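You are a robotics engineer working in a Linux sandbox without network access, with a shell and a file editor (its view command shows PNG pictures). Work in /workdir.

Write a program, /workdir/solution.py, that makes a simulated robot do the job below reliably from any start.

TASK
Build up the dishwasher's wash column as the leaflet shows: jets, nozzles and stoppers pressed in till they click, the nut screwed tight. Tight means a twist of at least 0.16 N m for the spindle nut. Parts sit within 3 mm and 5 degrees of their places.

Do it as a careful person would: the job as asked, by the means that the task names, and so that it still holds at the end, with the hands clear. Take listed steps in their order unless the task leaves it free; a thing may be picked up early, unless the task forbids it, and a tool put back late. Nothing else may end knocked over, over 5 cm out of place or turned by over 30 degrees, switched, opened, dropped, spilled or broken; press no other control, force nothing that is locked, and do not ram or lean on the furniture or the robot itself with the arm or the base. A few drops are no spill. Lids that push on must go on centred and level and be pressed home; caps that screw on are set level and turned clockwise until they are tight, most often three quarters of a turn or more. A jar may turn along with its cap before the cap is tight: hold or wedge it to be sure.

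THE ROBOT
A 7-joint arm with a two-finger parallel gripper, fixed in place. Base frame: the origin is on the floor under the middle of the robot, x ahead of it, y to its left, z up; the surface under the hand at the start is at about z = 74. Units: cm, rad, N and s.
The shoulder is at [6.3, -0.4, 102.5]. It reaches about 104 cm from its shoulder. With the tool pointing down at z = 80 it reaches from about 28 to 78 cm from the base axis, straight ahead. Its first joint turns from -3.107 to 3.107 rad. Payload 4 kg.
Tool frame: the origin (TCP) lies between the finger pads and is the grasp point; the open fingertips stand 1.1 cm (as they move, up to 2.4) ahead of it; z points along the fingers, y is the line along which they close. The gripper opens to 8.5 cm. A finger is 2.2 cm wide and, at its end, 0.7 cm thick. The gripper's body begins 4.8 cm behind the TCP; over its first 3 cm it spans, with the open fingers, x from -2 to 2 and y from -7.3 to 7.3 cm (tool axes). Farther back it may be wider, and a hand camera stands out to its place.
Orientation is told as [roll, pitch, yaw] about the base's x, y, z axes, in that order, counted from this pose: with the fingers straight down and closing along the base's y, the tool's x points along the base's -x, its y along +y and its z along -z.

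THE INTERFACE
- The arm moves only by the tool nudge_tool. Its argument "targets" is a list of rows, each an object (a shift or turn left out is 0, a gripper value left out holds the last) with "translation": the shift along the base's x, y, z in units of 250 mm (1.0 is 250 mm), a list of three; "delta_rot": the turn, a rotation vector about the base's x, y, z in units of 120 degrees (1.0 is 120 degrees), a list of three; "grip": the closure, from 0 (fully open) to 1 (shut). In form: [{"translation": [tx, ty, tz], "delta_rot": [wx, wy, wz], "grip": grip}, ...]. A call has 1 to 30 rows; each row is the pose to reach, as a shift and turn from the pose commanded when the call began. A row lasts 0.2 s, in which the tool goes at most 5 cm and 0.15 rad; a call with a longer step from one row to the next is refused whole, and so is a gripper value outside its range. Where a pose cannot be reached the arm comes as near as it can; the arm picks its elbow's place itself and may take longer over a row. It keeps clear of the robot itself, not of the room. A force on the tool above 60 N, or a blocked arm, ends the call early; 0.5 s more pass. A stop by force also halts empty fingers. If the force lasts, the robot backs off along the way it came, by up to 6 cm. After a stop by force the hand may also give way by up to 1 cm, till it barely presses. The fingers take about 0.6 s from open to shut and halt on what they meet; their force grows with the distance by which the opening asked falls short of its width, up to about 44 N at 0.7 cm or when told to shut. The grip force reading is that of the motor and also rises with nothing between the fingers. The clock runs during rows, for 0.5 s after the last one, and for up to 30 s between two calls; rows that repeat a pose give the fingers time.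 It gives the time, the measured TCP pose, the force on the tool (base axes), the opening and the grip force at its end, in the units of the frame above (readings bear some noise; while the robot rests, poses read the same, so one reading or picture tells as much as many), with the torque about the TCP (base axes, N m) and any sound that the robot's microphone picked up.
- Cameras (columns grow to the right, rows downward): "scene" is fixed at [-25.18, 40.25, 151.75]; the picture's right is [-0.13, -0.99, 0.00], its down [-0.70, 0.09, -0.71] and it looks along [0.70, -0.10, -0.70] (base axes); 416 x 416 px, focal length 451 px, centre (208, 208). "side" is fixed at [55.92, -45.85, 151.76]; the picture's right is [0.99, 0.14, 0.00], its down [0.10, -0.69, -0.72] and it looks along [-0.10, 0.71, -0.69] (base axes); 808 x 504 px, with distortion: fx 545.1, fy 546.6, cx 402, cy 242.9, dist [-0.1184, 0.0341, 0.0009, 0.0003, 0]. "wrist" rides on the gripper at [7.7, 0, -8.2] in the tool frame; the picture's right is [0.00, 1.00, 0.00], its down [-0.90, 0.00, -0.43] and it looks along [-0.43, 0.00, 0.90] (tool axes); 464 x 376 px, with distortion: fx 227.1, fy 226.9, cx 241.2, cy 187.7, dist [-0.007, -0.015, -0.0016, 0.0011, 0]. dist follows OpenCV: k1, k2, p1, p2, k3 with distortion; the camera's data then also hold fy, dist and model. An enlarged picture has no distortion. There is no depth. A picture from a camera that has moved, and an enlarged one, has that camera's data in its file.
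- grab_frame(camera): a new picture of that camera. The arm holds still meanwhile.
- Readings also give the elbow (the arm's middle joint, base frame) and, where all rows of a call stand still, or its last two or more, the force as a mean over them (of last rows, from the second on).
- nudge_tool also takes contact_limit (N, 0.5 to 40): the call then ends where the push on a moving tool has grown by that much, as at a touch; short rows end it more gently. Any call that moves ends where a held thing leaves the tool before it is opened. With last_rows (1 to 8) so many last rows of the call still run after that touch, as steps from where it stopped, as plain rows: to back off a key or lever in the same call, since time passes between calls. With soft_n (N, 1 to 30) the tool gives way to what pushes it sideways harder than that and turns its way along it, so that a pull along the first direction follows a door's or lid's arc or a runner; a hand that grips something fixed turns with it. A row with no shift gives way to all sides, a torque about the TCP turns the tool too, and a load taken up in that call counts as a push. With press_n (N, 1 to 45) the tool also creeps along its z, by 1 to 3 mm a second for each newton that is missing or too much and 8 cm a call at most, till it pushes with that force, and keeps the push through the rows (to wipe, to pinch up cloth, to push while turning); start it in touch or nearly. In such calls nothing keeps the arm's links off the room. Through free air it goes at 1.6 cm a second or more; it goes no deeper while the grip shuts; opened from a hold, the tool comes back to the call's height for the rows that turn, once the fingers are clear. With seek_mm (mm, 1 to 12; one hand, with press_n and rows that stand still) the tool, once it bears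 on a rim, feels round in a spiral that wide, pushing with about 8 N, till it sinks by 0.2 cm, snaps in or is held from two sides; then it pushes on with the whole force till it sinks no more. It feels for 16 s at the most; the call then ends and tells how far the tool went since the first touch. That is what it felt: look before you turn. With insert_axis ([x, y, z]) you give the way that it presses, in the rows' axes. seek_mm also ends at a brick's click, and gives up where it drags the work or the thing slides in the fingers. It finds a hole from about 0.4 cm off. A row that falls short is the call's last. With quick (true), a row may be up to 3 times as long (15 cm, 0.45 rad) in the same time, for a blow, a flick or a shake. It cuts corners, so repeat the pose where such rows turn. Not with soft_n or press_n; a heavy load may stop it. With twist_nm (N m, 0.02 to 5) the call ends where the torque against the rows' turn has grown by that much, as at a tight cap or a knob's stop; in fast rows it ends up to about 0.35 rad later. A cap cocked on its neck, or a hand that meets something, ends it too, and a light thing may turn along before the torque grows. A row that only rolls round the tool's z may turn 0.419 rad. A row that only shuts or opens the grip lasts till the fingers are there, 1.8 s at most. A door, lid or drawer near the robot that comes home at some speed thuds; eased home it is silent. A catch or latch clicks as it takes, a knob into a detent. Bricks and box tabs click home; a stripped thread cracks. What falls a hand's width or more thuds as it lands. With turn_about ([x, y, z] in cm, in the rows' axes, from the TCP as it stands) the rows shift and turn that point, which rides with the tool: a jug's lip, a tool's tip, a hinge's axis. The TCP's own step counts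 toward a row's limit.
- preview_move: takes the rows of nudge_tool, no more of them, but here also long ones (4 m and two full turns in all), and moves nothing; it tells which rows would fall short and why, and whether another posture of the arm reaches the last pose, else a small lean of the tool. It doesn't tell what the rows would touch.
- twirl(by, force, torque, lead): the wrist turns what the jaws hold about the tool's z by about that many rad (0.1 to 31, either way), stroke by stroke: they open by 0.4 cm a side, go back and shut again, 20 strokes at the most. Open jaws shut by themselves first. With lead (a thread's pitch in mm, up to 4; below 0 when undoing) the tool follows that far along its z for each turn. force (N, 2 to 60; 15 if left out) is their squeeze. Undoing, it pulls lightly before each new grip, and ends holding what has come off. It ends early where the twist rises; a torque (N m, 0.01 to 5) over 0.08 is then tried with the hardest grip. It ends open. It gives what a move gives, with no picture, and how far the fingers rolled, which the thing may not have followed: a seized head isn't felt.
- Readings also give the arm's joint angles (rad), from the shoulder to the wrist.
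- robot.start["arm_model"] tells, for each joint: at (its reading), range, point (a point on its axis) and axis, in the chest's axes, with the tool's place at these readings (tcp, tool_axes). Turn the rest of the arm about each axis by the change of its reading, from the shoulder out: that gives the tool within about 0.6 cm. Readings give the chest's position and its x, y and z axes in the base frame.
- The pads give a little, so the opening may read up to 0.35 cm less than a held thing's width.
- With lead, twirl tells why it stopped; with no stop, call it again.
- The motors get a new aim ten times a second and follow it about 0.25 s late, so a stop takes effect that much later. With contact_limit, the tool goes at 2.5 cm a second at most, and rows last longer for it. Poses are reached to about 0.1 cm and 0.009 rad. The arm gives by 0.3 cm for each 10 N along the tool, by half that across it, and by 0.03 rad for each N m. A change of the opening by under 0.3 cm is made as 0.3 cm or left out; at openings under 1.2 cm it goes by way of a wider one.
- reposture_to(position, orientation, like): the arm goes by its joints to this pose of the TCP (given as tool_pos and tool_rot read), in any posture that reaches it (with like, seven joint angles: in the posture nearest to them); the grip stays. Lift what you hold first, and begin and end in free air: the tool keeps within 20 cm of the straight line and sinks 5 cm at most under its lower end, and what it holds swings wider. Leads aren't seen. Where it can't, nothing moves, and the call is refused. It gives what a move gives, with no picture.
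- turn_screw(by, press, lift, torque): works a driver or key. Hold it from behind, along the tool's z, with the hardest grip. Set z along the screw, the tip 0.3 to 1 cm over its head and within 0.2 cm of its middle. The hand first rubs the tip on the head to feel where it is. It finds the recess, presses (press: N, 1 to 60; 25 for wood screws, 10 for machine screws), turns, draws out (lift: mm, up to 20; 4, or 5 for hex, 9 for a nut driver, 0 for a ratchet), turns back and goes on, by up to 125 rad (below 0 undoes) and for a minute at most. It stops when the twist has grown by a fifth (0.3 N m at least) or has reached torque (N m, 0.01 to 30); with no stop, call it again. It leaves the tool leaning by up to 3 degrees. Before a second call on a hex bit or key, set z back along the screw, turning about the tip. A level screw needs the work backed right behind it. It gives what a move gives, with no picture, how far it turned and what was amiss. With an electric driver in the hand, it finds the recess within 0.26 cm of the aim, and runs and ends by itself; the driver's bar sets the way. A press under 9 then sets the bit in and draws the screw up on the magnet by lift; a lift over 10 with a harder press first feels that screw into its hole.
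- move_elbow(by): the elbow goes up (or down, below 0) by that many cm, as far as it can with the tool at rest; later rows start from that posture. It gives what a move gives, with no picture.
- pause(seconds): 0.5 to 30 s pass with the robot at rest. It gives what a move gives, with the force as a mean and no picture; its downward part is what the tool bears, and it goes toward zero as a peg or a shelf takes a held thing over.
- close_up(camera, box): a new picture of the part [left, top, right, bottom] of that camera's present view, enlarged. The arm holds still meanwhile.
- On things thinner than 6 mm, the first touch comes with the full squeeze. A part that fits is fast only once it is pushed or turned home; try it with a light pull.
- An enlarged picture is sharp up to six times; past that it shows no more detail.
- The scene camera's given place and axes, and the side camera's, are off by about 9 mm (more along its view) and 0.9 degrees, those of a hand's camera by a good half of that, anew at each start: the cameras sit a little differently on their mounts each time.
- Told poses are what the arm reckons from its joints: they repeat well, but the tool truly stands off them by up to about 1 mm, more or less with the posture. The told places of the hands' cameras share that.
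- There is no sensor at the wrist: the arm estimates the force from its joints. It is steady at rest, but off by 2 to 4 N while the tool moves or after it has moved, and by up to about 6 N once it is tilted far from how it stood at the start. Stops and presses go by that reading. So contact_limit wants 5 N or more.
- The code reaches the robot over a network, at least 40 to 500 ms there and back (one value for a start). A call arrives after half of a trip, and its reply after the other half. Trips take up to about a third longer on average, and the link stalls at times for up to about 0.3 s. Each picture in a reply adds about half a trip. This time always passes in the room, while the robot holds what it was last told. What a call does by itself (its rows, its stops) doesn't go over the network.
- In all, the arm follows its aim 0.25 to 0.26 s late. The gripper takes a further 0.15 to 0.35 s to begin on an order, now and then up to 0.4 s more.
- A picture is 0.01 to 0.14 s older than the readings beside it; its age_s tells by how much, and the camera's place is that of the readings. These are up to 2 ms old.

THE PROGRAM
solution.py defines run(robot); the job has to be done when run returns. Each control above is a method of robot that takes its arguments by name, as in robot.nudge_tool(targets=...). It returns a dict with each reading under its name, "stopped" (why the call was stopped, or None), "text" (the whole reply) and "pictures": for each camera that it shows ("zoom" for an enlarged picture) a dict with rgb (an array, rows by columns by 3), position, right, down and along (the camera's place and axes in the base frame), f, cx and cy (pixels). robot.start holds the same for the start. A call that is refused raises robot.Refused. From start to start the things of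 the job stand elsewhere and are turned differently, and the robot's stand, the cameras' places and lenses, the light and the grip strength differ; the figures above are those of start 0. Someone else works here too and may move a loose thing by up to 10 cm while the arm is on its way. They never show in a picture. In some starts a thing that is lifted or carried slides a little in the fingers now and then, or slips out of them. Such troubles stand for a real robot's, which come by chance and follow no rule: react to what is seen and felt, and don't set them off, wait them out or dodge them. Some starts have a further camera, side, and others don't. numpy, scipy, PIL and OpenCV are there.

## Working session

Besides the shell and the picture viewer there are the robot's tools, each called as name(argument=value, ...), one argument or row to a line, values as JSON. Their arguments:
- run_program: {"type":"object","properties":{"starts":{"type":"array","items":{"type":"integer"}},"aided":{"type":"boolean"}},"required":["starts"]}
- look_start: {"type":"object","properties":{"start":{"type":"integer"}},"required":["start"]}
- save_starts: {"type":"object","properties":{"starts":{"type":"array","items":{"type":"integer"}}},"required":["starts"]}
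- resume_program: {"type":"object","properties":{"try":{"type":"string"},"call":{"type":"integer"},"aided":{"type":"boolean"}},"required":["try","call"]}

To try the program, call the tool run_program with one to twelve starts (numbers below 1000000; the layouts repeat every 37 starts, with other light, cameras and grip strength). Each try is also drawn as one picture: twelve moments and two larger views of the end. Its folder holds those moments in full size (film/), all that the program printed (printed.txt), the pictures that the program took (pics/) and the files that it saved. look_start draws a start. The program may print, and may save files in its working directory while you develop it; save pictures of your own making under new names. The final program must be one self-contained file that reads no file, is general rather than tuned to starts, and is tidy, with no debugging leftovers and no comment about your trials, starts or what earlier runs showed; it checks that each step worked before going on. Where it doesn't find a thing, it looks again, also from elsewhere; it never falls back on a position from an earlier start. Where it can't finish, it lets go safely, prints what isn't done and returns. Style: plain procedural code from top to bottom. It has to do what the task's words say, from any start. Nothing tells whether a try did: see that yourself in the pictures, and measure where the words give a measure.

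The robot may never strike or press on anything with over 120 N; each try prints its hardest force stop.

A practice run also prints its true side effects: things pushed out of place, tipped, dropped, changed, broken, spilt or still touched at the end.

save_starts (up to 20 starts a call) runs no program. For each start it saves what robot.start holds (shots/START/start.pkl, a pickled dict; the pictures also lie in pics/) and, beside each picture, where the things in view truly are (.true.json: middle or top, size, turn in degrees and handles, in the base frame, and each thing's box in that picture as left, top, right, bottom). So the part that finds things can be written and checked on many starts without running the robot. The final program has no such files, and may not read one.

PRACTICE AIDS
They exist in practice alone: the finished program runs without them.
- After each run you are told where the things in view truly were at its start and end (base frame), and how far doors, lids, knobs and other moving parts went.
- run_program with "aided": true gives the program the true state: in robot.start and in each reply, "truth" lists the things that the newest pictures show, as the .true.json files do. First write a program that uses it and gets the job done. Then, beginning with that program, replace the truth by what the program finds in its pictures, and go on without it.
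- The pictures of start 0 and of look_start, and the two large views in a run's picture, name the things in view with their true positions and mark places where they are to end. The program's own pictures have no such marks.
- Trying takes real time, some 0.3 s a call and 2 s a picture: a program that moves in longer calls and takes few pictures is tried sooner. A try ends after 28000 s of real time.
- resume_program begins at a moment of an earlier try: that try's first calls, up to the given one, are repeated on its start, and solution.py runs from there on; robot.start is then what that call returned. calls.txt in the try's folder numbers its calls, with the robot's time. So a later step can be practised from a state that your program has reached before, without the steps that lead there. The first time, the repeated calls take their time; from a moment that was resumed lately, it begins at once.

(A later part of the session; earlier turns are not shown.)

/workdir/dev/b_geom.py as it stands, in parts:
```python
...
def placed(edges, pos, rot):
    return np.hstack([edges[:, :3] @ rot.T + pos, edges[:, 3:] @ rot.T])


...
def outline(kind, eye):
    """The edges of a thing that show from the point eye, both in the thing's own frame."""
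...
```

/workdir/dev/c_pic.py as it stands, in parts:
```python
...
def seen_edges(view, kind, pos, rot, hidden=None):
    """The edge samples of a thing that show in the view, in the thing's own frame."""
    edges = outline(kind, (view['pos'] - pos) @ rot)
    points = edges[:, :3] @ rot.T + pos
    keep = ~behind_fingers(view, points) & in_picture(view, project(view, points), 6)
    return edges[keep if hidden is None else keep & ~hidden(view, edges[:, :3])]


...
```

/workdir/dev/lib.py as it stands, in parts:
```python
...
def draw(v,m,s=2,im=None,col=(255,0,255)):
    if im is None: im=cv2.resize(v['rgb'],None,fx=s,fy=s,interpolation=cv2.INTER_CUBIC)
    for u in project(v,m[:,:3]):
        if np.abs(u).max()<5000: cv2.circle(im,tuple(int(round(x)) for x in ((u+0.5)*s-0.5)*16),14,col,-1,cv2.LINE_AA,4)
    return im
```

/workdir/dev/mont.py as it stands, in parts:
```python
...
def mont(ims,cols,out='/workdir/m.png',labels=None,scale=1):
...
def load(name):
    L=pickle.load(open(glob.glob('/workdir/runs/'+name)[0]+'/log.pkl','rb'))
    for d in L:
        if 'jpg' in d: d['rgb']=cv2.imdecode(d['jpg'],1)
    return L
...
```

```bash
cd /workdir; cat dev/h_find.py dev/i_survey.py; cat dev/ed.py dev/mont.py dev/lib.py
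```

```text
# ---------------------------------------------------------------- finding things from above

def free_of_fingers(view):
    """A mask of the part of a picture that the hand leaves free."""
    mask = np.zeros(view['rgb'].shape[:2], np.uint8)
    mask[2:-2, 2:-2] = 1
    pos, rot = view['hand']
    for box in hand_boxes(view['width'])[:FINGER_BOXES] + [[-0.3], [0.3]]:
        corners = np.stack(np.meshgrid(*box.T), -1).reshape(-1, 3)
        cv2.fillConvexPoly(mask, cv2.convexHull(np.int32(np.clip(project(view, corners @ rot.T + pos), -9999, 9999))), 0)
    return mask


def laid_flat(view, image, grid, level):
    """An image of the view laid on the grid at this height."""
    lens = np.array([[view['f'], 0, view['cx'] - 0.5], [0, view['f'], view['cy'] - 0.5], [0, 0, 1]])
    plane = np.c_[np.eye(3, 2) * grid['cell'], np.r_[grid['corner'], level] - view['pos']]
    return cv2.warpPerspective(image, lens @ view['rot'].T @ plane, grid['size'], flags=cv2.INTER_LINEAR | cv2.WARP_INVERSE_MAP)


def fused(views, grid, level, picture, finish=lambda image: image):
    """The mean over the views of what picture makes of each, laid on the grid."""
    total, count = 0.0, 0.0
    for view in views:
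        seen = cv2.erode(laid_flat(view, free_of_fingers(view), grid, level), np.ones((5, 5), np.uint8)).astype(np.float32)
        if seen.any():
            total = total + np.atleast_3d(finish(laid_flat(view, picture(view), grid, level))) * seen[..., None]
            count = count + seen
    return np.zeros(grid['size'] + (2,), np.float32) + total / np.atleast_3d(count + 0.2).astype(np.float32)


def edge_directions(image):
    """Where an image has edges, as the cosine and sine of twice their direction."""
    dx, dy = (cv2.Sobel(image, cv2.CV_32F, *order) / 8 for order in ((1, 0), (0, 1)))
    xx, yy, xy = (cv2.transform(product, np.ones((1, 3))) for product in (dx * dx, dy * dy, dx * dy))
    return np.dstack([(xx - yy) / (xx + yy + 25), 2 * xy / (xx + yy + 25)])


def peaks(score, grid, level, least, spacing):
    """The places of a map's highest values, best first, each with its cell."""
    size = 2 * int(spacing / grid['cell']) + 1
    rows, columns = np.nonzero((score >= cv2.dilate(score, np.ones((size, size), np.uint8))) & (score > least))
    return [(np.r_[grid['corner'] + grid['cell'] * np.array([x, y]), level], (y, x))
            for _, y, x in sorted(zip(-score[rows, columns], rows, columns))]


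def spot(views, grid, edges, level, yaws=(0.0,), least=0.25, spacing=1.5):
    """Where a flat outline shows at this height. Returns (score, place, yaw) for each find, best first."""
    def soft(view):
        return cv2.GaussianBlur(view['smooth'], (0, 0), 0.4 * grid['cell'] * view['f'] / (view['pos'][2] - level))

    directions = cv2.split(fused(views, grid, level, soft, edge_directions))
    best, best_yaw = np.full(grid['size'], -1, np.float32), np.zeros(grid['size'])
    half = int(np.hypot(*edges[:, :2].T).max() / grid['cell']) + 2
    for yaw in yaws:
        x, y, _, along_x, along_y, _ = placed(edges, 0, turned(yaw * UP)).T
        kernels = np.zeros((2, 2 * half + 1, 2 * half + 1), np.float32)
        for kernel, values in zip(kernels, (along_y ** 2 - along_x ** 2, -2 * along_x * along_y)):
            np.add.at(kernel, tuple(np.round(np.array([y, x]) / grid['cell']).astype(int) + half), values / len(edges))
        score = sum(cv2.filter2D(part, -1, kernel, borderType=cv2.BORDER_CONSTANT) for part, kernel in zip(directions, kernels))
        best_yaw[score > best] = yaw
        best = np.maximum(best, score)
    return [(best[cell], place, best_yaw[cell]) for place, cell in peaks(best, grid, level, least, spacing)]


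def stereo_points(views):
    """The points in space on which the first view agrees with the others."""
    def local_mean(image):
        return cv2.blur(image, (7, 7))

    first, greys = views[0], [cv2.GaussianBlur(view['rgb'].astype(np.float32).mean(-1), (0, 0), 0.8) for view in views]
    lenses = [np.array([[view['f'], 0, view['cx'] - 0.5], [0, view['f'], view['cy'] - 0.5], [0, 0, 1]]) for view in views]
    mean = local_mean(greys[0])
    spread = local_mean(greys[0] ** 2) - mean ** 2
    nearness = np.linspace(1 / 110, 1 / 14, 80)
    likeness = np.zeros((len(nearness), *mean.shape), np.float32)
    for layer, near in zip(likeness, nearness):
        for view, grey, lens in zip(views[1:], greys[1:], lenses[1:]):
            plane = view['rot'].T @ (first['rot'] + near * np.outer(first['pos'] - view['pos'], UP))
            other = cv2.warpPerspective(grey, lens @ plane @ np.linalg.inv(lenses[0]), mean.shape[::-1], flags=cv2.INTER_LINEAR | cv2.WARP_INVERSE_MAP)
            other_mean = local_mean(other)
            layer += (local_mean(other * greys[0]) - mean * other_mean) / np.sqrt((spread + 1) * (local_mean(other ** 2) - other_mean ** 2 + 1)) / 2
    best = likeness.argmax(0)
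    rows, columns = np.nonzero((likeness.max(0) > 0.85) & (best > 0) & (best < len(nearness) - 1) & (free_of_fingers(first) > 0))
    curves, best = likeness[:, rows, columns], best[rows, columns]
    before, peak, after = (curves[best + k, np.arange(len(best))] for k in (-1, 0, 1))
    sure = peak - np.where(np.abs(np.arange(len(nearness))[:, None] - best) > 3, curves, -1).max(0) > 0.12
    depth = 1 / np.interp(best + 0.5 * (before - after) / (before - 2 * peak + after - 1e-6), np.arange(len(nearness)), nearness)
    rays = sight_lines(first, np.stack([columns, rows], 1))
    return (first['pos'] + rays * (depth / (rays @ first['rot'][:, 2]))[:, None])[sure]


# ---------------------------------------------------------------- surveying the table

def put_camera(eye, heading, lean):
    rot = attitude(heading, lean)
    travel(eye - rot @ CAMERA, rot, FULL_WIDTH)


def straighten_arm():
    """Takes the hand high over the table, and the arm into the posture with the elbow up."""
    move(np.r_[state['pos'][:2], max(state['pos'][2], state['table'] + 36)])
    joints, angle = state['reply']['joint angles'], azimuth(state['pos'])
    if abs(joints[2]) > 0.3:
        pos, heading = polar(50, angle, state['table'] + 38), angle + np.sign(joints[6]) * np.pi / 2
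        try:
            act('reposture_to', position=pos.tolist(), orientation=[0.0, 0.0, float(wrap(heading + np.pi))], like=posture(pos, attitude(heading)).tolist())
        except state['robot'].Refused:
            act('move_elbow', by=20)


def survey(middle, spread, radius=58.0):
    """Pictures of the table from an arc high over it."""
    angles, side = middle + np.linspace(spread, -spread, round(spread / 0.13) + 1), np.copysign(1, state['reply']['joint angles'][6])
    views = []
    for angle in angles if azimuth(state['pos']) > middle else angles[::-1]:
        put_camera(polar(radius, angle, state['table'] + 45), angle + side * np.pi / 2, 0.25)
        views += [picture_of(polar(reach, angle + side * 3.3 / reach, state['table']), 44) for reach in (42, 78)]
    return views


def stereo_views(angle):
    """Three pictures of the far side of the table, taken a little apart."""
    put_camera(polar(56, angle, state['table'] + 45), angle, 0.75)
    pos, rot = state['aim']
    views = []
    for offset in ([0, 0, 0], [0, 3.5, 0], [3.2, 0, 1.5]):
        expect(move(pos + rot @ offset))
        views.append(picture_of(state['pos'] + state['rot'] @ [-10, 0, 30], np.inf))
    return views


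def feel_block(column):
    """The height of the column's block, felt with the fingertips near one of its corners."""
    high, corner = state['aim'][0][2], column['pos'] + column['rot'] @ [7.5, -4.5, 0]
    heading = min(bearing(corner - column['pos']) + np.pi / 4 * np.array([1, 3, 5, 7]), key=lambda a: abs(wrap(a - azimuth(corner))))
    travel(np.r_[corner[:2], high], attitude(heading), 0)
    shift((corner[2] + tip_reach(0) + 3 - high) * UP)
    heights = [column['pos'][2] + 3]
    for _ in range(4):
        shift((column['pos'][2] - 3 + tip_reach(0) - state['pos'][2]) * UP, step=0.15, contact_limit=5)
        heights.append(state['pos'][2] - tip_reach(0))
        shift(0.6 * UP)
        if abs(heights[-1] - heights[-2]) < 0.06:
            break
    shift((high - state['pos'][2]) * UP)
    return heights[-1]


def calibrate(column, views):
    """Finds the error of the hand camera's mount and the column's exact pose. Returns whether that worked."""
    pad_views, column_views = [], [view for view in views if in_picture(view, project(view, column['pos']))]
    for turn in (-2.2, -0.75, 0.75, 2.2):
        put_camera(column['pos'] + 30 * UP + 4.7 * flat(azimuth(column['pos']) + turn), azimuth(column['pos']) + turn, 0.0)
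        column_views.append(picture_of(column['pos'], 30))
        if abs(turn) > 1:
            pad_views += [(picture_of(state['pos'] + state['rot'] @ [0.5, side * 4.55, 1.0], 6), side) for side in (-1, 1)]
    found, share = solve_camera(pad_views, column_views, np.r_[column['pos'][:2], feel_block(column)], bearing(column['rot'][:, 0]))
    if share > 0.5:
        state['camera error'], state['table'] = found[:6], found[8] - BLOCK[2]
        column.update(pos=found[6:9], rot=turned(found[9] * UP))
    return share > 0.5


def map_clutter(points):
    """Notes the height of the large things on the table that are no part of the job."""
    room, table = state['room'], state['table']
    state['clutter'] = np.full(room['size'], table, np.float32)
    known = value_at(room, room_map(state['things'], 1.2), points)
    points = points[(points[:, 2] > table + 1.8) & (known < np.maximum(points[:, 2] - 5, table + 0.1))]
    _, voxels, counts = np.unique(np.floor(points / 1.2), axis=0, return_inverse=True, return_counts=True)
    points = points[counts[voxels.ravel()] >= 8]
    x, y = np.clip(cells_of(room, points) + 0.5, 0, room['size'][0] - 1).astype(int).T
    heights = state['clutter'].copy()
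    np.maximum.at(heights, (y, x), np.where(points[:, 2] > table + 22, table + 34, points[:, 2] + 0.5))
    heights = cv2.morphologyEx(heights, cv2.MORPH_CLOSE, disc(room, 2.0))
    _, labels, sizes, _ = cv2.connectedComponentsWithStats(np.uint8(heights > table + 1))
    heights[sizes[labels, cv2.CC_STAT_AREA] * room['cell'] ** 2 < 30] = table
    state['clutter'] = heights


def find_tray(views, kind):
    """The tray of this kind, or None. The rests for its arm lie on the side away from the column."""
    centre, trials = state['column']['pos'], [(None, None, 0.0)]
    edges = np.vstack([outline(kind, None), rectangle(*TRAY_SIZE, 0)])
    for _, place, yaw in spot(views, window(centre, 64, 0.4), edges, state['table'] + 1.2, np.radians(np.arange(0, 360, 2)), 0.3, 8)[:4]:
        if not any(thing['kind'] in TRAY and apart(thing['pos'], place) < 20 for thing in state['things']):
            yaw += 0 if (place - centre) @ flat(yaw + np.pi / 2) * TRAY[kind]['rests'] > 0 else np.pi
            trials.append(fit(views, kind, np.r_[place[:2], state['table'] + TRAY_FLOOR], turned(yaw * UP), [0.5, 0.5, 0.01, 1e-4, 1e-4, 0.03], (7, 5, 3, 2)))
    pos, rot, share = max(trials, key=lambda trial: trial[2])
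    return dict(kind=kind, pos=pos, rot=rot) if share > 0.4 else None


def candidates(views, kind, fallen=False):
    """Places and yaws at which the survey's pictures may show a thing of this kind, best first."""
    table, centre = state['table'], state['column']['pos']
    if kind in ARM:
        edges = outline(kind, None)
        finds = spot(views, window(centre, 64, 0.3), edges[edges[:, 2] == 0], table + 1.0 + ARM[kind]['depth'], np.radians(np.arange(0, 180, 2)), 0.3, 3)
        return [(place, yaw) for _, place, yaw in finds]
    grid, radius, top = window(centre, 64, 0.2), max(r for r, _ in PROFILE[kind]), max(z for _, z in PROFILE[kind])
    if kind in COLOURED:
        level = table + (3.0 if kind == 'bung' and not fallen else 1.1)
        colour = fused(views, grid, level, lambda view: colour_mask(view['smooth'], kind))[..., 0]
        score = cv2.GaussianBlur(colour, (0, 0), 2) - 1.5 * cv2.blur(colour, (41, 41))
        return [(place, 0.0) for place, _ in peaks(score, grid, level, 0.12, 0.8)]
    if fallen:
        finds = spot(views, grid, rectangle(top, 2 * radius, 0, 0.1), table + 0.3 + radius, np.radians(np.arange(0, 180, 10)))
        return [(place, yaw) for _, place, yaw in finds]
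    finds = spot(views, grid, np.vstack([circle(0, 0, 0, r, int(40 * r)) for r, z in PROFILE[kind] if z == top]), table + 0.3 + top)
    return [(place - top / 2 * UP, 0.0) for _, place, _ in finds]


def explained(kind, place):
    """Whether a known thing stands at the place and could have been taken for one of this kind."""
    if value_at(state['room'], state['clutter'], place) > state['table'] + 5:
        return True
    for thing in state['things']:
        local = (place - thing['pos']) @ thing['rot']
        if thing['kind'] in (*TRAY, 'spindle'):
            alike = False
        elif thing['kind'] in ARM:
            alike = kind not in COLOURED and abs(local[0]) < 16 and abs(local[1]) < 1.3 and (kind not in ARM or not thing.get('mounted'))
        elif thing['kind'] == 'column':
            alike = kind not in COLOURED and min(apart(local, well) for well in [(0, 0, 0), (*BUNG_WELL, 0), *[(*xy, 0) for xy in CUP_WELLS]]) < 1.5
        else:
            alike = (kind not in ARM and apart(place, centre_of(thing)) < 0.4 + max(r for r, _ in PROFILE[thing['kind']])
                     and (kind not in COLOURED or kind == thing['kind'] or (kind, thing['kind']) == ('nozzle', 'bush')))
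        if alike:
            return True
    return False


def look_at(point, span, across=None):
    """A close picture of a point, as nearly from above as the arm and the room allow, or well across the view given."""
    heights, sights = room_map(state['things'], 2.0), room_map(state['things'], 0.0)
    now, now_rot = state['aim']
    options = []
    for distance in (max(21, 1.5 * span), max(29, 1.5 * span + 8)):
        for heading in azimuth(point) + np.arange(-6, 7) * 0.4:
            for lean, slant in ((0, 0), (0, -0.55), (0.3, 0), (0.55, 0.05), (0.55, 0.55), (0.85, 0.35), (0.85, 0.85)):
                rot, sight = attitude(heading, lean), attitude(heading, slant)[:, 2]
                pos = point - distance * sight - rot @ CAMERA
                if strain(pos, rot) > 0.8 or headroom(state['room'], heights, np.vstack(underside(FULL_WIDTH, lean)) @ rot.T + pos) < 2:
                    continue
                angle = slant if across is None else np.arccos(np.clip(sight @ unit(point - across['pos']), -1, 1)) - 0.6
                hidden = headroom(state['room'], sights, point - np.outer(np.arange(4, distance, 0.4), sight)) < 0
                turn = abs(wrap(heading - azimuth(pos)) - wrap(heading_of(now_rot) - azimuth(now))) + abs(lean - lean_of(now_rot))
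                options.append((4 * abs(angle) + abs(slant) + 2 * hidden + strain(pos, rot) + 0.2 * turn + 0.05 * distance, pos, rot))
    if not options:
        return None
    travel(*min(options, key=lambda option: option[0])[1:], FULL_WIDTH)
    return picture_of(point, span)


def gap_under(part):
    """How far a part seems to float over the table, tray, column or arm under it."""
    grid = window(part['pos'], 5, 0.05)
    under = cv2.erode(height_map(grid, [thing for thing in state['things'] if thing['kind'] not in PROFILE]), disc(grid, 0.2))
    gaps = [headroom(grid, under, placed(circle(0, 0, z, r), part['pos'], part['rot'])[:, :3]) for r, z in PROFILE[part['kind']] if r > 0]
    return min([gap for gap in gaps if gap > -0.35], default=np.inf)


def rested(part):
    """The part, set down on what lies under it. Pictures tell its height less well than that does."""
    gap = gap_under(part)
    return dict(part, pos=part['pos'] - (gap if gap < 0.45 else 0) * UP)


def right_shade(part, view):
    """Whether a part is as light or dark as it should be; that tells the rings, the bush and the nut apart."""
    if part['kind'] not in TWO_SIDED:
        return True
    radius, height = np.mean(PROFILE[part['kind']], 0)
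    core = placed(circle(0, 0, height, radius), part['pos'], part['rot'])[:, :3]
    colour = np.median(sample(view['smooth'], project(view, core)[None])[0], 0)
    light, brass = colour[0] / np.percentile(view['smooth'][..., 0], 60), colour_mask(colour, 'bush') > 0.3
    return {'bush': brass, 'ring': light > 0.95 and not brass, 'nut': light < 1.05 and not brass}[part['kind']]


def examine(kind, place, yaw, views):
    """The thing of this kind at the place, seen closely, or None if there is none."""
    pos, rot = place, turned(yaw * UP)
    close = [look_at(place, 20 if kind in ARM else 9)]
    close += [look_at(place, 20 if kind in ARM else 9, close[0])] if close[0] else []
    close = [view for view in close if view]
    if not close:
        return None
    if kind in ARM:
        trials = [fit(close + views, kind, pos, rot @ turned([0, pitch, 0]), [0.5, 0.5, 0.5, 0.02, 0.05, 0.05], (9, 7, 5, 3, 2)) for pitch in (-0.08, 0, 0.08)]
        pos, rot, share = max(trials, key=lambda trial: trial[2])
        return dict(kind=kind, pos=pos, rot=rot) if share > 0.3 else None
    part, share = identify(close, kind, place, 1.8)
    if part and kind in TWO_SIDED and part['rot'][2, 2] < 0:
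        part.update(pos=part['pos'] + 2 * middle_of(kind) * part['rot'][:, 2], rot=part['rot'] * [1, -1, -1])
    if not part or share < (0.5 if gap_under(part) < 0.45 else 0.7) or explained(kind, centre_of(part)) or not right_shade(part, close[0]):
        return None
    return rested(part)


def missing(kind):
    return COUNT[kind] - sum(thing['kind'] == kind for thing in state['things'])


def find_in(views, kind, fallen=False, tries=3):
    """Adds what is missing of a kind to the known things, as far as the survey's pictures lead to it."""
    for place, yaw in candidates(views, kind, fallen) if missing(kind) else []:
        if missing(kind) and tries and not explained(kind, place):
            thing = examine(kind, place, yaw, views)
            state['things'] += [thing] if thing else []
            tries -= not thing
def sub(f,a,b):
    s=open(f).read(); assert s.count(a)==1,(f,a,s.count(a)); open(f,'w').write(s.replace(a,b))
def cut(f,start,end,new):
    s=open(f).read(); i=s.index(start); j=s.index(end,i+1) if end else len(s); open(f,'w').write(s[:i]+new+s[j:])
import sys,pickle,cv2,numpy as np,glob
def mont(ims,cols,out='/workdir/m.png',labels=None,scale=1):
    ims=[cv2.resize(i,None,fx=scale,fy=scale,interpolation=cv2.INTER_AREA if scale<1 else cv2.INTER_CUBIC) if scale!=1 else i for i in ims]
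    h=max(i.shape[0] for i in ims); w=max(i.shape[1] for i in ims)
    rows=(len(ims)+cols-1)//cols
    M=np.zeros((h*rows,w*cols,3),np.uint8)
    for k,i in enumerate(ims):
        if i.ndim==2: i=np.dstack([i]*3)
        i=np.ascontiguousarray(i).copy()
        if labels: cv2.putText(i,str(labels[k]),(3,14),0,0.5,(0,0,0),3); cv2.putText(i,str(labels[k]),(3,14),0,0.5,(255,255,0),1)
        M[k//cols*h:k//cols*h+i.shape[0],k%cols*w:k%cols*w+i.shape[1]]=i
    cv2.imwrite(out,M[:,:,::-1])
def load(name):
    L=pickle.load(open(glob.glob('/workdir/runs/'+name)[0]+'/log.pkl','rb'))
    for d in L:
        if 'jpg' in d: d['rgb']=cv2.imdecode(d['jpg'],1)
    return L
if __name__=='__main__':
    L=load(sys.argv[1])
    a=sys.argv[2]
    idx=eval(a) if a[0] in '[r' and a[:4] in ('rang',) or a[0]=='[' else [i for i,d in enumerate(L) if any(x in d['tag'] for x in a.split(','))]
    cols=int(sys.argv[3]) if len(sys.argv)>3 else 4
    sc=float(sys.argv[4]) if len(sys.argv)>4 else 1
    mont([L[i]['rgb'] for i in idx],cols,sys.argv[5] if len(sys.argv)>5 else '/workdir/m.png',[f"{i} {L[i]['tag']}" for i in idx],sc)
import glob
for f in sorted(glob.glob('/workdir/dev/[a-y]_*.py')): exec(compile(open(f).read(),f,'exec'))
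from mont import mont, load
from vis0 import truth, grid
np.set_printoptions(precision=3,suppress=True,linewidth=170)
def old_view(d):
    state.update(pos=d['p'],rot=d['R'],width=d['width']); return as_view(d)
def draw(v,m,s=2,im=None,col=(255,0,255)):
    if im is None: im=cv2.resize(v['rgb'],None,fx=s,fy=s,interpolation=cv2.INTER_CUBIC)
    for u in project(v,m[:,:3]):
        if np.abs(u).max()<5000: cv2.circle(im,tuple(int(round(x)) for x in ((u+0.5)*s-0.5)*16),14,col,-1,cv2.LINE_AA,4)
    return im
```

run_program(
  starts=[0,3,10],
)

```text
start 0: the program ran to its end; ended at 614 s after 465 calls; force stops 0; side effects: arm stopper4 is still touched; picture: runs/013_start0/film.png
truly, at the start (base frame, cm): wash column middle [47.8, 27.4, 81.1], turned -149.0 degrees; filter cup middle [43.0, 50.9, 76.1], turned -135.0 degrees; filter cup middle [68.7, 26.2, 76.1], turned 156.0 degrees; drain bung middle [72.8, 19.1, 76.2], turned -45.0 degrees; slip ring middle [25.4, 33.2, 74.8], turned -45.0 degrees; slip ring middle [55.4, 9.6, 74.8], turned 82.0 degrees; spacer bush middle [31.7, 37.2, 75.2], turned 13.0 degrees; wash arm middle [24.4, 51.3, 76.5], turned 45.0 degrees; rinse arm middle [78.0, 14.7, 76.2], turned -142.0 degrees; wash jet middle [12.6, 46.7, 74.8], turned 125.0 degrees; wash jet middle [19.1, 35.5, 75.2], turned 27.0 degrees; wash jet middle [27.6, 44.6, 75.7], turned -45.0 degrees; wash jet middle [18.4, 52.6, 74.8], turned -125.0 degrees; arm stopper middle [36.3, 49.1, 75.4], turned 53.0 degrees; arm stopper middle [38.2, 55.2, 75.6], turned -45.0 degrees; rinse nozzle middle [63.4, 0.0, 75.1], turned 143.0 degrees
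truly, at the end (base frame, cm): wash column middle [47.8, 27.4, 81.1], turned -149.0 degrees; filter cup middle [53.6, 29.6, 76.5], turned -97.0 degrees; filter cup middle [43.2, 23.3, 76.5], turned 47.0 degrees; drain bung middle [45.4, 31.4, 76.6], turned 153.0 degrees; slip ring middle [25.4, 33.3, 74.8], turned -45.0 degrees; slip ring middle [47.8, 27.4, 79.4], turned 97.0 degrees; spacer bush middle [31.7, 37.2, 75.2], turned 14.0 degrees; wash arm middle [47.7, 27.4, 81.1], turned 33.0 degrees; rinse arm middle [78.0, 14.7, 76.2], turned -142.0 degrees; wash jet middle [12.6, 46.7, 74.8], turned 125.0 degrees; wash jet middle [19.1, 35.5, 75.2], turned 27.0 degrees; wash jet middle [27.5, 44.6, 75.7], turned -45.0 degrees; wash jet middle [18.3, 52.6, 74.8], turned -125.0 degrees; arm stopper middle [60.2, 35.2, 87.2], turned -107.0 degrees; arm stopper middle [59.9, 35.3, 81.8], turned -25.0 degrees; rinse nozzle middle [63.4, 0.0, 75.1], turned 143.0 degrees
  613 463 ENDED Unfinished('the stopper could not be mounted')

start 3: the program ran to its end; ended at 792 s after 567 calls; force stops 0; side effects: arm stopper4 is still touched; picture: runs/013_start3/film.png
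truly, at the start (base frame, cm): wash column middle [52.5, 29.3, 81.1], turned -42.0 degrees; filter cup middle [44.7, 47.3, 76.1], turned 165.0 degrees; filter cup middle [76.9, 26.5, 76.1], turned 152.0 degrees; drain bung middle [77.2, 16.6, 76.2], turned 139.0 degrees; slip ring middle [33.2, 30.2, 74.8], turned 3.0 degrees; slip ring middle [64.5, 8.2, 74.8], turned 93.0 degrees; spacer bush middle [34.5, 36.5, 75.2], turned -118.0 degrees; wash arm middle [31.4, 51.3, 76.5], turned 45.0 degrees; rinse arm middle [76.7, 6.0, 76.2], turned 45.0 degrees; wash jet middle [29.2, 34.4, 75.2], turned 143.0 degrees; wash jet middle [24.7, 30.6, 74.8], turned 167.0 degrees; wash jet middle [26.0, 62.9, 74.8], turned 155.0 degrees; wash jet middle [39.0, 43.8, 75.2], turned -51.0 degrees; arm stopper middle [23.8, 55.9, 75.0], turned -124.0 degrees; arm stopper middle [45.2, 55.2, 75.6], turned -45.0 degrees; rinse nozzle middle [74.8, -7.3, 74.7], turned 48.0 degrees
truly, at the end (base frame, cm): wash column middle [52.5, 29.3, 81.1], turned -42.0 degrees; filter cup middle [57.9, 25.9, 76.5], turned 54.0 degrees; filter cup middle [48.6, 34.4, 76.5], turned 125.0 degrees; drain bung middle [49.3, 25.7, 76.6], turned -148.0 degrees; slip ring middle [33.1, 30.2, 74.8], turned 3.0 degrees; slip ring middle [52.4, 29.3, 79.4], turned 163.0 degrees; spacer bush middle [34.5, 36.5, 75.2], turned -118.0 degrees; wash arm middle [52.5, 29.3, 81.1], turned -44.0 degrees; rinse arm middle [76.7, 6.0, 76.2], turned 45.0 degrees; wash jet middle [29.1, 34.9, 75.2], turned 97.0 degrees; wash jet middle [24.7, 30.6, 74.8], turned 167.0 degrees; wash jet middle [26.0, 62.9, 74.8], turned 155.0 degrees; wash jet middle [39.5, 43.9, 75.2], turned 14.0 degrees; arm stopper middle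 [63.0, 19.2, 87.0], turned 144.0 degrees; arm stopper middle [42.0, 39.4, 81.7], turned -15.0 degrees; rinse nozzle middle [74.8, -7.3, 74.7], turned 48.0 degrees
  791 565 ENDED Unfinished('the stopper could not be mounted')

start 10: the program ran to its end; ended at 3497 s after 2213 calls; force stops 0; side effects: none; picture: runs/013_start10/film.png
truly, at the start (base frame, cm): wash column middle [53.3, 28.2, 81.1], turned 12.0 degrees; filter cup middle [52.3, 53.1, 76.1], turned -45.0 degrees; filter cup middle [74.2, 23.9, 76.1], turned -113.0 degrees; drain bung middle [80.5, 21.9, 76.2], turned 156.0 degrees; slip ring middle [37.6, 34.9, 74.8], turned 4.0 degrees; slip ring middle [60.7, 9.9, 74.8], turned 15.0 degrees; spacer bush middle [46.0, 46.3, 75.2], turned -70.0 degrees; wash arm middle [35.0, 54.8, 76.5], turned 45.0 degrees; rinse arm middle [80.3, 9.6, 76.2], turned 45.0 degrees; wash jet middle [37.1, 41.7, 75.2], turned 147.0 degrees; wash jet middle [24.6, 37.8, 74.8], turned 152.0 degrees; wash jet middle [34.1, 65.0, 74.8], turned -63.0 degrees; wash jet middle [41.7, 51.6, 75.7], turned -45.0 degrees; arm stopper middle [28.6, 62.0, 75.0], turned 53.0 degrees; arm stopper middle [48.8, 58.7, 75.6], turned -45.0 degrees; rinse nozzle middle [67.3, 16.0, 75.1], turned -38.0 degrees
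truly, at the end (base frame, cm): wash column middle [53.3, 28.2, 81.1], turned 12.0 degrees; filter cup middle [59.2, 30.8, 76.5], turned 95.0 degrees; filter cup middle [47.2, 28.0, 77.5], turned -179.0 degrees; drain bung middle [54.2, 23.7, 76.6], turned -62.0 degrees; slip ring middle [37.6, 34.9, 74.8], turned 4.0 degrees; slip ring middle [60.7, 9.9, 74.8], turned 15.0 degrees; spacer bush middle [46.0, 46.3, 75.2], turned -70.0 degrees; wash arm middle [35.0, 54.8, 76.5], turned 45.0 degrees; rinse arm middle [80.3, 9.6, 76.2], turned 45.0 degrees; wash jet middle [37.1, 42.2, 75.2], turned 83.0 degrees; wash jet middle [24.6, 37.8, 74.8], turned 152.0 degrees; wash jet middle [34.1, 65.0, 74.8], turned -63.0 degrees; wash jet middle [41.7, 51.6, 75.7], turned -45.0 degrees; arm stopper middle [28.6, 62.0, 75.0], turned 53.0 degrees; arm stopper middle [48.8, 58.7, 75.6], turned -45.0 degrees; rinse nozzle middle [67.7, 15.8, 75.1], turned -31.0 degrees
 3496 2211 ENDED Unfinished('the cup could not be mounted')
```

```bash
cd /workdir; awk '/MOUNT/{f=1} f' runs/013_start0/out.txt | cut -c1-170 | head -150
```

```text
  209 153 MOUNT bung
  209 153   plan bung seat [72.86 19.23 76.16] tilt 1 lean -10 -9 head 119 w 2.60 4.00 cost 0.46 0.07 short 0.05 
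  214 155     fit refit_loose bung share 0.87 d [ 0.05 -0.07  0.  ] turn [ 1. -0.  1.] #74
  223 163     fit refit_held bung share 0.17 d [ 0.03 -0.02  0.  ] turn [ 0.  0. -0.] #75
  223 163     fit refit_held bung share 0.43 d [ 0.26 -0.22 -0.26] turn [-2. -3.  0.] #75
  225 164    taken w 2.50 held [0.05 0.   2.48] lean -9
  225 164   seat [ 0.  -4.7  0. ] lean -9 head 42 short 0.03
  230 168     fit refit_held bung share 0.55 d [-0.02 -0.08 -0.05] turn [-0.  0.  0.] #76
  230 168     fit refit_held bung share 0.54 d [-0.02 -0.08 -0.05] turn [-0.  0.  0.] #76
  230 168 !! SETBACK in feel_in the bung has slid in the fingers [45.4  31.98 83.09] w 2.50 [0.81, 0.773, 0.129, 1.447, 0.007, 1.047, 0.707] #77
  230 168   > regain
  232 169   seat [ 0.  -4.7  0. ] lean -12 head 42 short 0.30
  235 173     fit refit_held bung share 0.46 d [-0.02 -0.01  0.01] turn [-0.  0.  0.] #77
  235 173     fit refit_held bung share 0.46 d [-0.01  0.    0.03] turn [-1.  0.  0.] #77
  235 173 !! SETBACK in feel_in the bung has slid in the fingers [45.43 31.81 82.84] w 2.50 [0.836, 0.805, 0.15, 1.401, 0.026, 1.105, 0.684] #78
  235 173   > regain
  237 174   seat [ 0.  -4.7  0. ] lean -16 head 42 short 0.57
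  240 178     fit refit_held bung share 0.34 d [-0.01 -0.11 -0.07] turn [-1.  0.  0.] #78
  240 178     fit refit_held bung share 0.28 d [-0.   -0.07 -0.03] turn [ 2. -0. -0.] #78
  240 178 !! SETBACK in feel_in the bung has slid in the fingers [45.4  31.63 82.65] w 2.50 [0.859, 0.836, 0.162, 1.356, 0.049, 1.166, 0.66] #79
  240 178   > regain
  242 179   > park
  251 183    .park 5 p [33.84, 42.97, 79.02] F [1.0, -0.2, 1.1] w 2.50 43.80 stop stopped in row 10: the force on the tool changed b 
  259 191   identify bung [33.98 42.82 76.89] share 0.84 [32.93 43.6  76.17] [ 0.06 -0.04  1.  ] #80
  259 191   plan bung seat [32.93 43.6  76.2 ] tilt 4 lean -5 -7 head 32 w 2.60 4.00 cost 0.39 0.38 short 0.08 
  265 193     fit refit_loose bung share 0.51 d [-0.02 -0.09  0.  ] turn [-0. -0. -1.] #81
  276 204     fit refit_held bung share 0.33 d [ 0.03 -0.01 -0.  ] turn [-0.  0. -0.] #82
  276 204     fit refit_held bung share 0.25 d [ 0.   -0.16 -0.2 ] turn [ 0. -0.  0.] #82
  278 205    taken w 2.46 held [0.17 0.   2.42] lean -7
  278 205   seat [ 0.  -4.7  0. ] lean -7 head 52 short 0.21
  282 209     fit refit_held bung share 0.48 d [ 0.   -0.23 -0.17] turn [-3. -0.  0.] #83
  282 209     fit refit_held bung share 0.32 d [ 0.   -0.23 -0.18] turn [-2. -0.  0.] #83
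  289 215    fed h 0.22 sag 0.00 
  292 219     fit sits bung share 0.81 d [ 0.02 -0.07  0.05] turn [ 1. -0. -0.] #84
  292 219    sits True
  292 219 MOUNT cup
  292 219   plan cup seat [42.97 51.07 76.04] tilt 0 lean 0 0 head -39 w 4.30 5.70 cost 0.11 0.03 short 0.15 
  298 222     fit refit_loose cup share 0.72 d [-0.05  0.06  0.  ] turn [ 1.  0. -0.] #86
  305 228     fit refit_held cup share 0.30 d [-0.05  0.02  0.  ] turn [-0.  0.  0.] #87
  305 228     fit refit_held cup share 0.46 d [-0.21 -0.04 -0.27] turn [-0.  1.  0.] #87
  307 229    taken w 4.21 held [-0.12  0.    4.33] lean 1
  307 229   seat [-6.2  1.2 -2.2] lean 1 head 19 short 0.08
  311 233     fit refit_held cup share 0.59 d [-0.09 -0.06 -0.12] turn [-0.  0. -0.] #88
  311 233     fit refit_held cup share 0.62 d [-0.1  -0.07 -0.13] turn [-1.  0. -0.] #88
  311 233 !! SETBACK in feel_in the cup has slid in the fingers [53.82 29.78 82.82] w 4.21 [0.559, 0.796, 0.01, 1.389, -0.012, 0.939, 0.349] #89
  311 233   > regain
  313 234   seat [-6.2  1.2 -2.2] lean 1 head 19 short 0.23
  315 237     fit refit_held cup share 0.43 d [-0.11 -0.12 -0.24] turn [-0.  0. -0.] #89
  315 237     fit refit_held cup share 0.51 d [-0.1  -0.07 -0.18] turn [-1.  0. -0.] #89
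  320 241    fed h 0.45 sag 0.00 
  324 245     fit sits cup share 0.32 d [0.05 0.02 0.1 ] turn [-0.  1.  0.] #90
  324 245    sits True
  324 245 MOUNT cup
  324 245   plan cup seat [68.75 26.35 76.04] tilt 0 lean 0 0 head 97 w 4.30 5.70 cost 0.16 0.12 short 0.15 
  328 247     fit refit_loose cup share 0.70 d [ 0.03 -0.14  0.  ] turn [-1. -0. -3.] #92
  335 253     fit refit_held cup share 0.73 d [ 0.04 -0.   -0.  ] turn [-0. -0. -0.] #93
  335 253     fit refit_held cup share 0.72 d [ 0.03  0.   -0.01] turn [-0. -0. -0.] #93
  336 254    .take  p [68.75, 26.26, 79.44] F [0.1, -0.4, -0.8] w 4.10 1.20 stop stopped in row 1: the held thing left the tool; th 
  336 254    taken w 4.10 held [-0.05  0.    4.3 ] lean 1
  336 254   seat [ 6.2  1.2 -2.2] lean 1 head -21 short 0.11
  343 258     fit refit_held cup share 0.41 d [-0.14 -0.   -0.16] turn [-0.  0.  0.] #94
  343 258     fit refit_held cup share 0.60 d [-0.14  0.04 -0.12] turn [-0.  0.  0.] #94
  343 258 !! SETBACK in feel_in the cup has slid in the fingers [43.16 23.3  82.74] w 4.10 [0.618, 0.578, 0.082, 1.864, -0.063, 0.686, -0.307] #95
  343 258   > regain
  344 259   seat [ 6.2  1.2 -2.2] lean 1 head -21 short 0.01
  346 262     fit refit_held cup share 0.44 d [-0.02  0.01 -0.07] turn [-0.  0.  0.] #95
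  346 262     fit refit_held cup share 0.52 d [-0.06  0.06 -0.05] turn [-0.  0.  0.] #95
  351 265    fed h 0.10 sag 0.00 
  354 269     fit sits cup share 0.54 d [-0.02  0.06  0.03] turn [-1.  1. -0.] #96
  354 269    sits True
  354 269 MOUNT ring
  354 269   plan ring seat [55.48  9.78 74.74] tilt 0 lean 0 0 head 19 w 3.20 4.60 cost 0.52 0.26 short 2.60 
  360 272     fit refit_loose ring share 0.98 d [-0.03 -0.    0.  ] turn [ 0.  0. -2.] #98
  366 275    .touch_down 5 p [55.48, 9.78, 76.56] F [1.2, -0.4, 1.5] w 4.60 0.10 stop stopped in row 10: the force on the tool changed b 
  366 275    rise 0.08
  368 278     fit refit_held ring share 0.77 d [-0.07  0.06 -0.  ] turn [-0.  0.  0.] #99
  368 278     fit refit_held ring share 0.90 d [-0.    0.1   0.06] turn [ 0. -0.  0.] #99
  370 279    taken w 3.20 held [-0.05  0.    2.35] lean 0
  370 279   seat [0. 0. 2.] lean 0 head -2 short 2.60
  373 282     fit refit_held ring share 0.62 d [-0.14  0.03 -0.1 ] turn [-0.  0. -0.] #100
  373 282     fit refit_held ring share 0.64 d [-0.14  0.03 -0.11] turn [-0.  0. -0.] #100
  373 282 !! SETBACK in feel_in the ring has slid in the fingers [47.81 27.58 92.17] w 3.20 [0.585, 0.562, 0.002, 1.504, 0.003, 1.075, -0.044] #101
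  373 282   > regain
  374 283   seat [0. 0. 2.] lean 1 head -2 short 2.43
  376 285     fit refit_held ring share 0.85 d [0.13 0.14 0.24] turn [ 1. -1. -0.] #101
  376 285     fit refit_held ring share 0.85 d [0.13 0.14 0.24] turn [ 1. -1. -0.] #101
  379 287    .feel_in 7 p [47.97, 27.65, 90.64] F [0.8, 0.3, 0.7] w 3.20 43.70 stop stopped in row 7: the force on the tool changed by 
  380 289     fit refit_held ring share 0.83 d [0.12 0.15 0.17] turn [ 0. -1. -0.] #102
  380 289     fit refit_held ring share 0.83 d [0.12 0.15 0.17] turn [ 0. -1. -0.] #102
  385 293    .feel_in 7 p [48.08, 27.75, 90.62] F [1.0, 0.2, 0.6] w 3.20 43.60 stop stopped in row 8: the force on the tool changed by 
  386 295     fit refit_held ring share 0.85 d [0.16 0.17 0.21] turn [ 0. -1. -0.] #103
  386 295     fit refit_held ring share 0.85 d [0.16 0.17 0.21] turn [ 0. -1. -0.] #103
  394 301    .feel_in 7 p [47.81, 27.58, 89.21] F [-0.7, -0.8, 1.2] w 3.20 44.00 stop stopped in row 3: the force on the tool changed by 
  394 301    fed h 7.75 sag 0.00 
  397 305     fit sits ring share 0.69 d [-0.02 -0.01  0.1 ] turn [-0. -0.  0.] #104
  397 305    sits True
  397 305 MOUNT wash arm
  397 305   plan wash arm seat [24.38 51.44 76.8 ] tilt 1 lean 0 -0 head -25 w 3.00 4.40 cost 0.32 0.17 short 1.64 
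  402 308     fit refit_loose wash arm share 0.92 d [-0.06 -0.01 -0.  ] turn [ 0. -0. -0.] #106
  408 313     fit refit_held wash arm share 0.84 d [-0.06  0.04  0.  ] turn [-0.  0. -0.] #107
  408 313     fit refit_held wash arm share 0.80 d [-0.02  0.08  0.05] turn [ 0. -0. -0.] #107
  409 314    taken w 3.00 held [0.02 0.   0.92] lean 0
  409 314   seat [0.  0.  4.4] lean 0 head -2 short 1.63
  413 317     fit refit_held wash arm share 0.86 d [-0.02  0.04  0.03] turn [ 0. -0. -0.] #108
  413 317     fit refit_held wash arm share 0.86 d [-0.02  0.04  0.03] turn [ 0. -0. -0.] #108
  418 320    .feel_in 7 p [47.78, 27.53, 89.41] F [-1.1, -1.2, 0.5] w 3.00 43.90 stop stopped in row 3: the force on the tool changed by 
  418 320    fed h 7.15 sag 0.00 
  422 324     fit sits wash arm share 0.74 d [-0.04  0.01  0.12] turn [-0. -0.  0.] #109
  422 324    sits True
  424 326     arm wash arm share 0.77 d [-0.05 -0.02 -0.  ] dyaw 0.17 off 0.17 #110
  424 326 MOUNT stopper
  424 326   plan stopper seat [36.31 49.26 75.37] tilt 0 lean 0 0 head 77 w 2.00 3.40 cost 0.61 0.00 short 0 
  430 328     fit refit_loose stopper share 0.99 d [ 0.05 -0.08 -0.  ] turn [-0. -0. -0.] #112
  438 336     fit refit_held stopper share 0.60 d [ 0.07 -0.05  0.  ] turn [-0. -0. -0.] #113
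  438 336     fit refit_held stopper share 0.95 d [-0.06  0.1   0.13] turn [0. 0. 0.] #113
  440 337    taken w 1.95 held [-0.14  0.    2.52] lean 0
  440 337   seat [-14.4   0.    0. ] lean 0 head -2 short 0.00
  445 340     fit refit_held stopper share 0.27 d [-0.12 -0.06 -0.09] turn [-0.  1. -0.] #114
  445 340     fit refit_held stopper share 0.25 d [-0.13 -0.07 -0.1 ] turn [-0.  1. -0.] #114
  445 340 !! SETBACK in check_hold the stopper is not seen in the fingers [60.21 35.18 86.09] w 1.95 [0.56, 0.963, -0.035, 0.916, 0.033, 1.258, -0.049] #115
  445 340   > regain
  446 341   seat [-14.4   0.    0. ] lean 0 head -2 short 0.00
  448 343     fit refit_held stopper share 0.18 d [-0.14 -0.07 -0.19] turn [-0.  0. -0.] #115
  448 343     fit refit_held stopper share 0.23 d [-0.2  -0.11 -0.26] turn [-1.  1. -0.] #115
  448 343 !! SETBACK in check_hold the stopper is not seen in the fingers [60.23 35.15 86.12] w 1.95 [0.562, 0.962, -0.035, 0.916, 0.035, 1.257, -0.049] #116
  448 343   > regain
  449 344   seat [-14.4   0.    0. ] lean 0 head -2 short 0.00
  450 346     fit refit_held stopper share 0.23 d [-0.13 -0.06 -0.13] turn [-0.  1. -0.] #116
  450 346     fit refit_held stopper share 0.28 d [-0.13 -0.07 -0.13] turn [-1.  1. -0.] #116
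  450 346 !! SETBACK in check_hold the stopper is not seen in the fingers [60.2  35.17 86.11] w 1.95 [0.562, 0.962, -0.037, 0.918, 0.037, 1.257, -0.049] #117
  450 346   > regain
  452 347   > park
  462 351    .park 5 p [52.77, 7.03, 77.58] F [0.2, -0.4, 0.3] w 1.95 44.40 stop stopped in row 13: the force on the tool changed b 
  470 359   identify stopper [52.82  7.17 75.38] share 0.99 [52.8   7.14 75.53] [-0.   -0.01  1.  ] #118
  470 359   plan stopper seat [38.15 55.34 75.58] tilt 1 lean 0 0 head -45 w 2.00 3.40 cost 0.61 0.00 short 0 
  478 361     fit refit_loose stopper share 0.95 d [-0.07 -0.03  0.  ] turn [-0.  0.  0.] #119
  483 366     fit refit_held stopper share 0.21 d [-0.02 -0.   -0.  ] turn [-0.  0. -0.] #120
  483 366     fit refit_held stopper share 0.19 d [-0.04 -0.01 -0.04] turn [-0.  0.  0.] #120
  485 367    taken w 1.99 held [-0.05  0.    2.52] lean -0
  485 367   seat [-14.4   0.    0. ] lean -0 head -2 short 0.00
  488 370     fit refit_held stopper share 0.71 d [0.03 0.05 0.05] turn [-0.  0.  0.] #121
  488 370     fit refit_held stopper share 0.71 d [0.03 0.05 0.05] turn [-0.  0.  0.] #121
  488 371     arm wash arm share 0.81 d [-0.08 -0.03  0.01] dyaw 0.30 off 0.47 #122
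  496 376    .feel_in 7 p [60.08, 35.19, 83.31] F [0.2, 0.1, 1.7] w 1.99 43.80 stop stopped in row 10: the force on the tool changed b 
  496 376    fed h -0.60 sag 0.72 
  502 377    .press 24 p [60.09, 35.24, 83.24] F [-0.3, -0.7, 5.5] w 1.99 43.90 stop stopped in row 21: the force on the tool changed b 
  502 377    press False 83.24 [-0.3, -0.7, 5.5]
  505 381     fit sits stopper share 0.27 d [ 0.03 -0.07  0.08] turn [2. 0. 0.] #123
  505 381    sits False
  505 381   plan stopper seat [52.8   7.14 75.37] tilt 1 lean 0 -0 head -24 w 2.00 3.40 cost 0.61 0.00 short 0 
```

View /workdir/runs/013_start0/film.png

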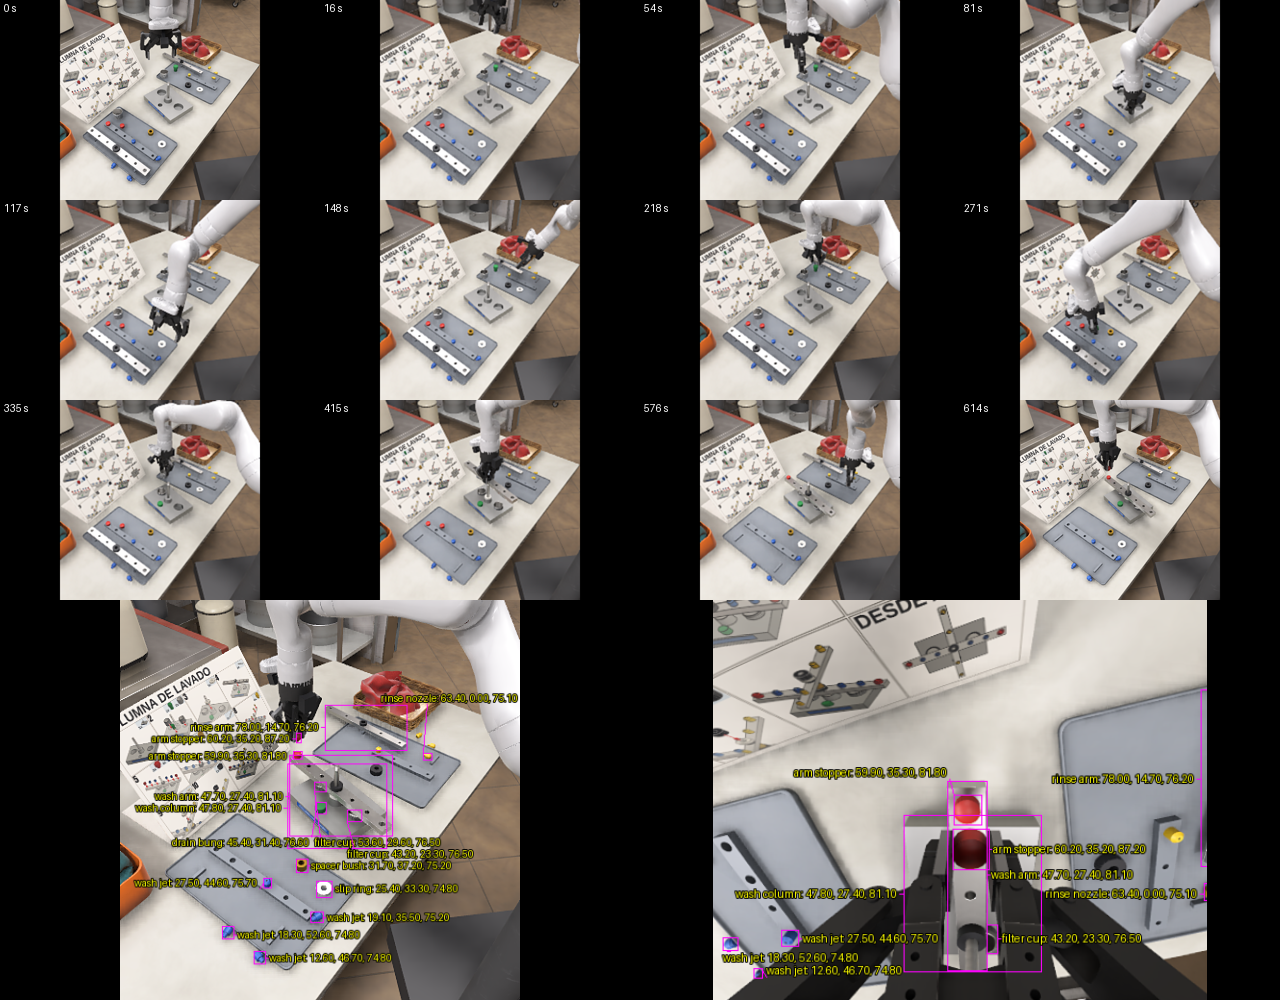

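```bash
cd /workdir; cat > dev/pv.py <<'E'
# pv.py RUN idx cols scale : pictures with the fitted outlines
import sys; sys.path.insert(0,'/workdir/dev')
from lib import *
L=load(sys.argv[1]); byn={d['n']:d for d in L if 'n' in d}
a=sys.argv[2]
idx=eval(a) if a[0]=='[' or a.startswith('range') else [n for n,d in byn.items() if any(x in str(d['tag']) for x in a.split(','))]
ims=[]
for n in idx:
    v=byn[n]; im=v['rgb'].copy()
    if len(sys.argv)<6:
      for (kind,pos,rot),col in zip(v.get('fits',[]),[(0,255,0),(255,0,255),(0,255,255),(255,255,0)]*9):
        e=seen_edges(v,kind,pos,rot) if 'hand' in v else outline(kind,None)
        if len(e): im=draw(v,placed(e,pos,rot),1,im,col)
    ims.append(im)
mont(ims,int(sys.argv[3]),labels=[f"{n} {byn[n]['tag']}" for n in idx],scale=float(sys.argv[4]))
E
python3 dev/pv.py 013_start0 "[75,76,82,83,87,88,93,94,99,100,101,107,113,114,120,121]" 4 0.8
```

```text
(no output)
```

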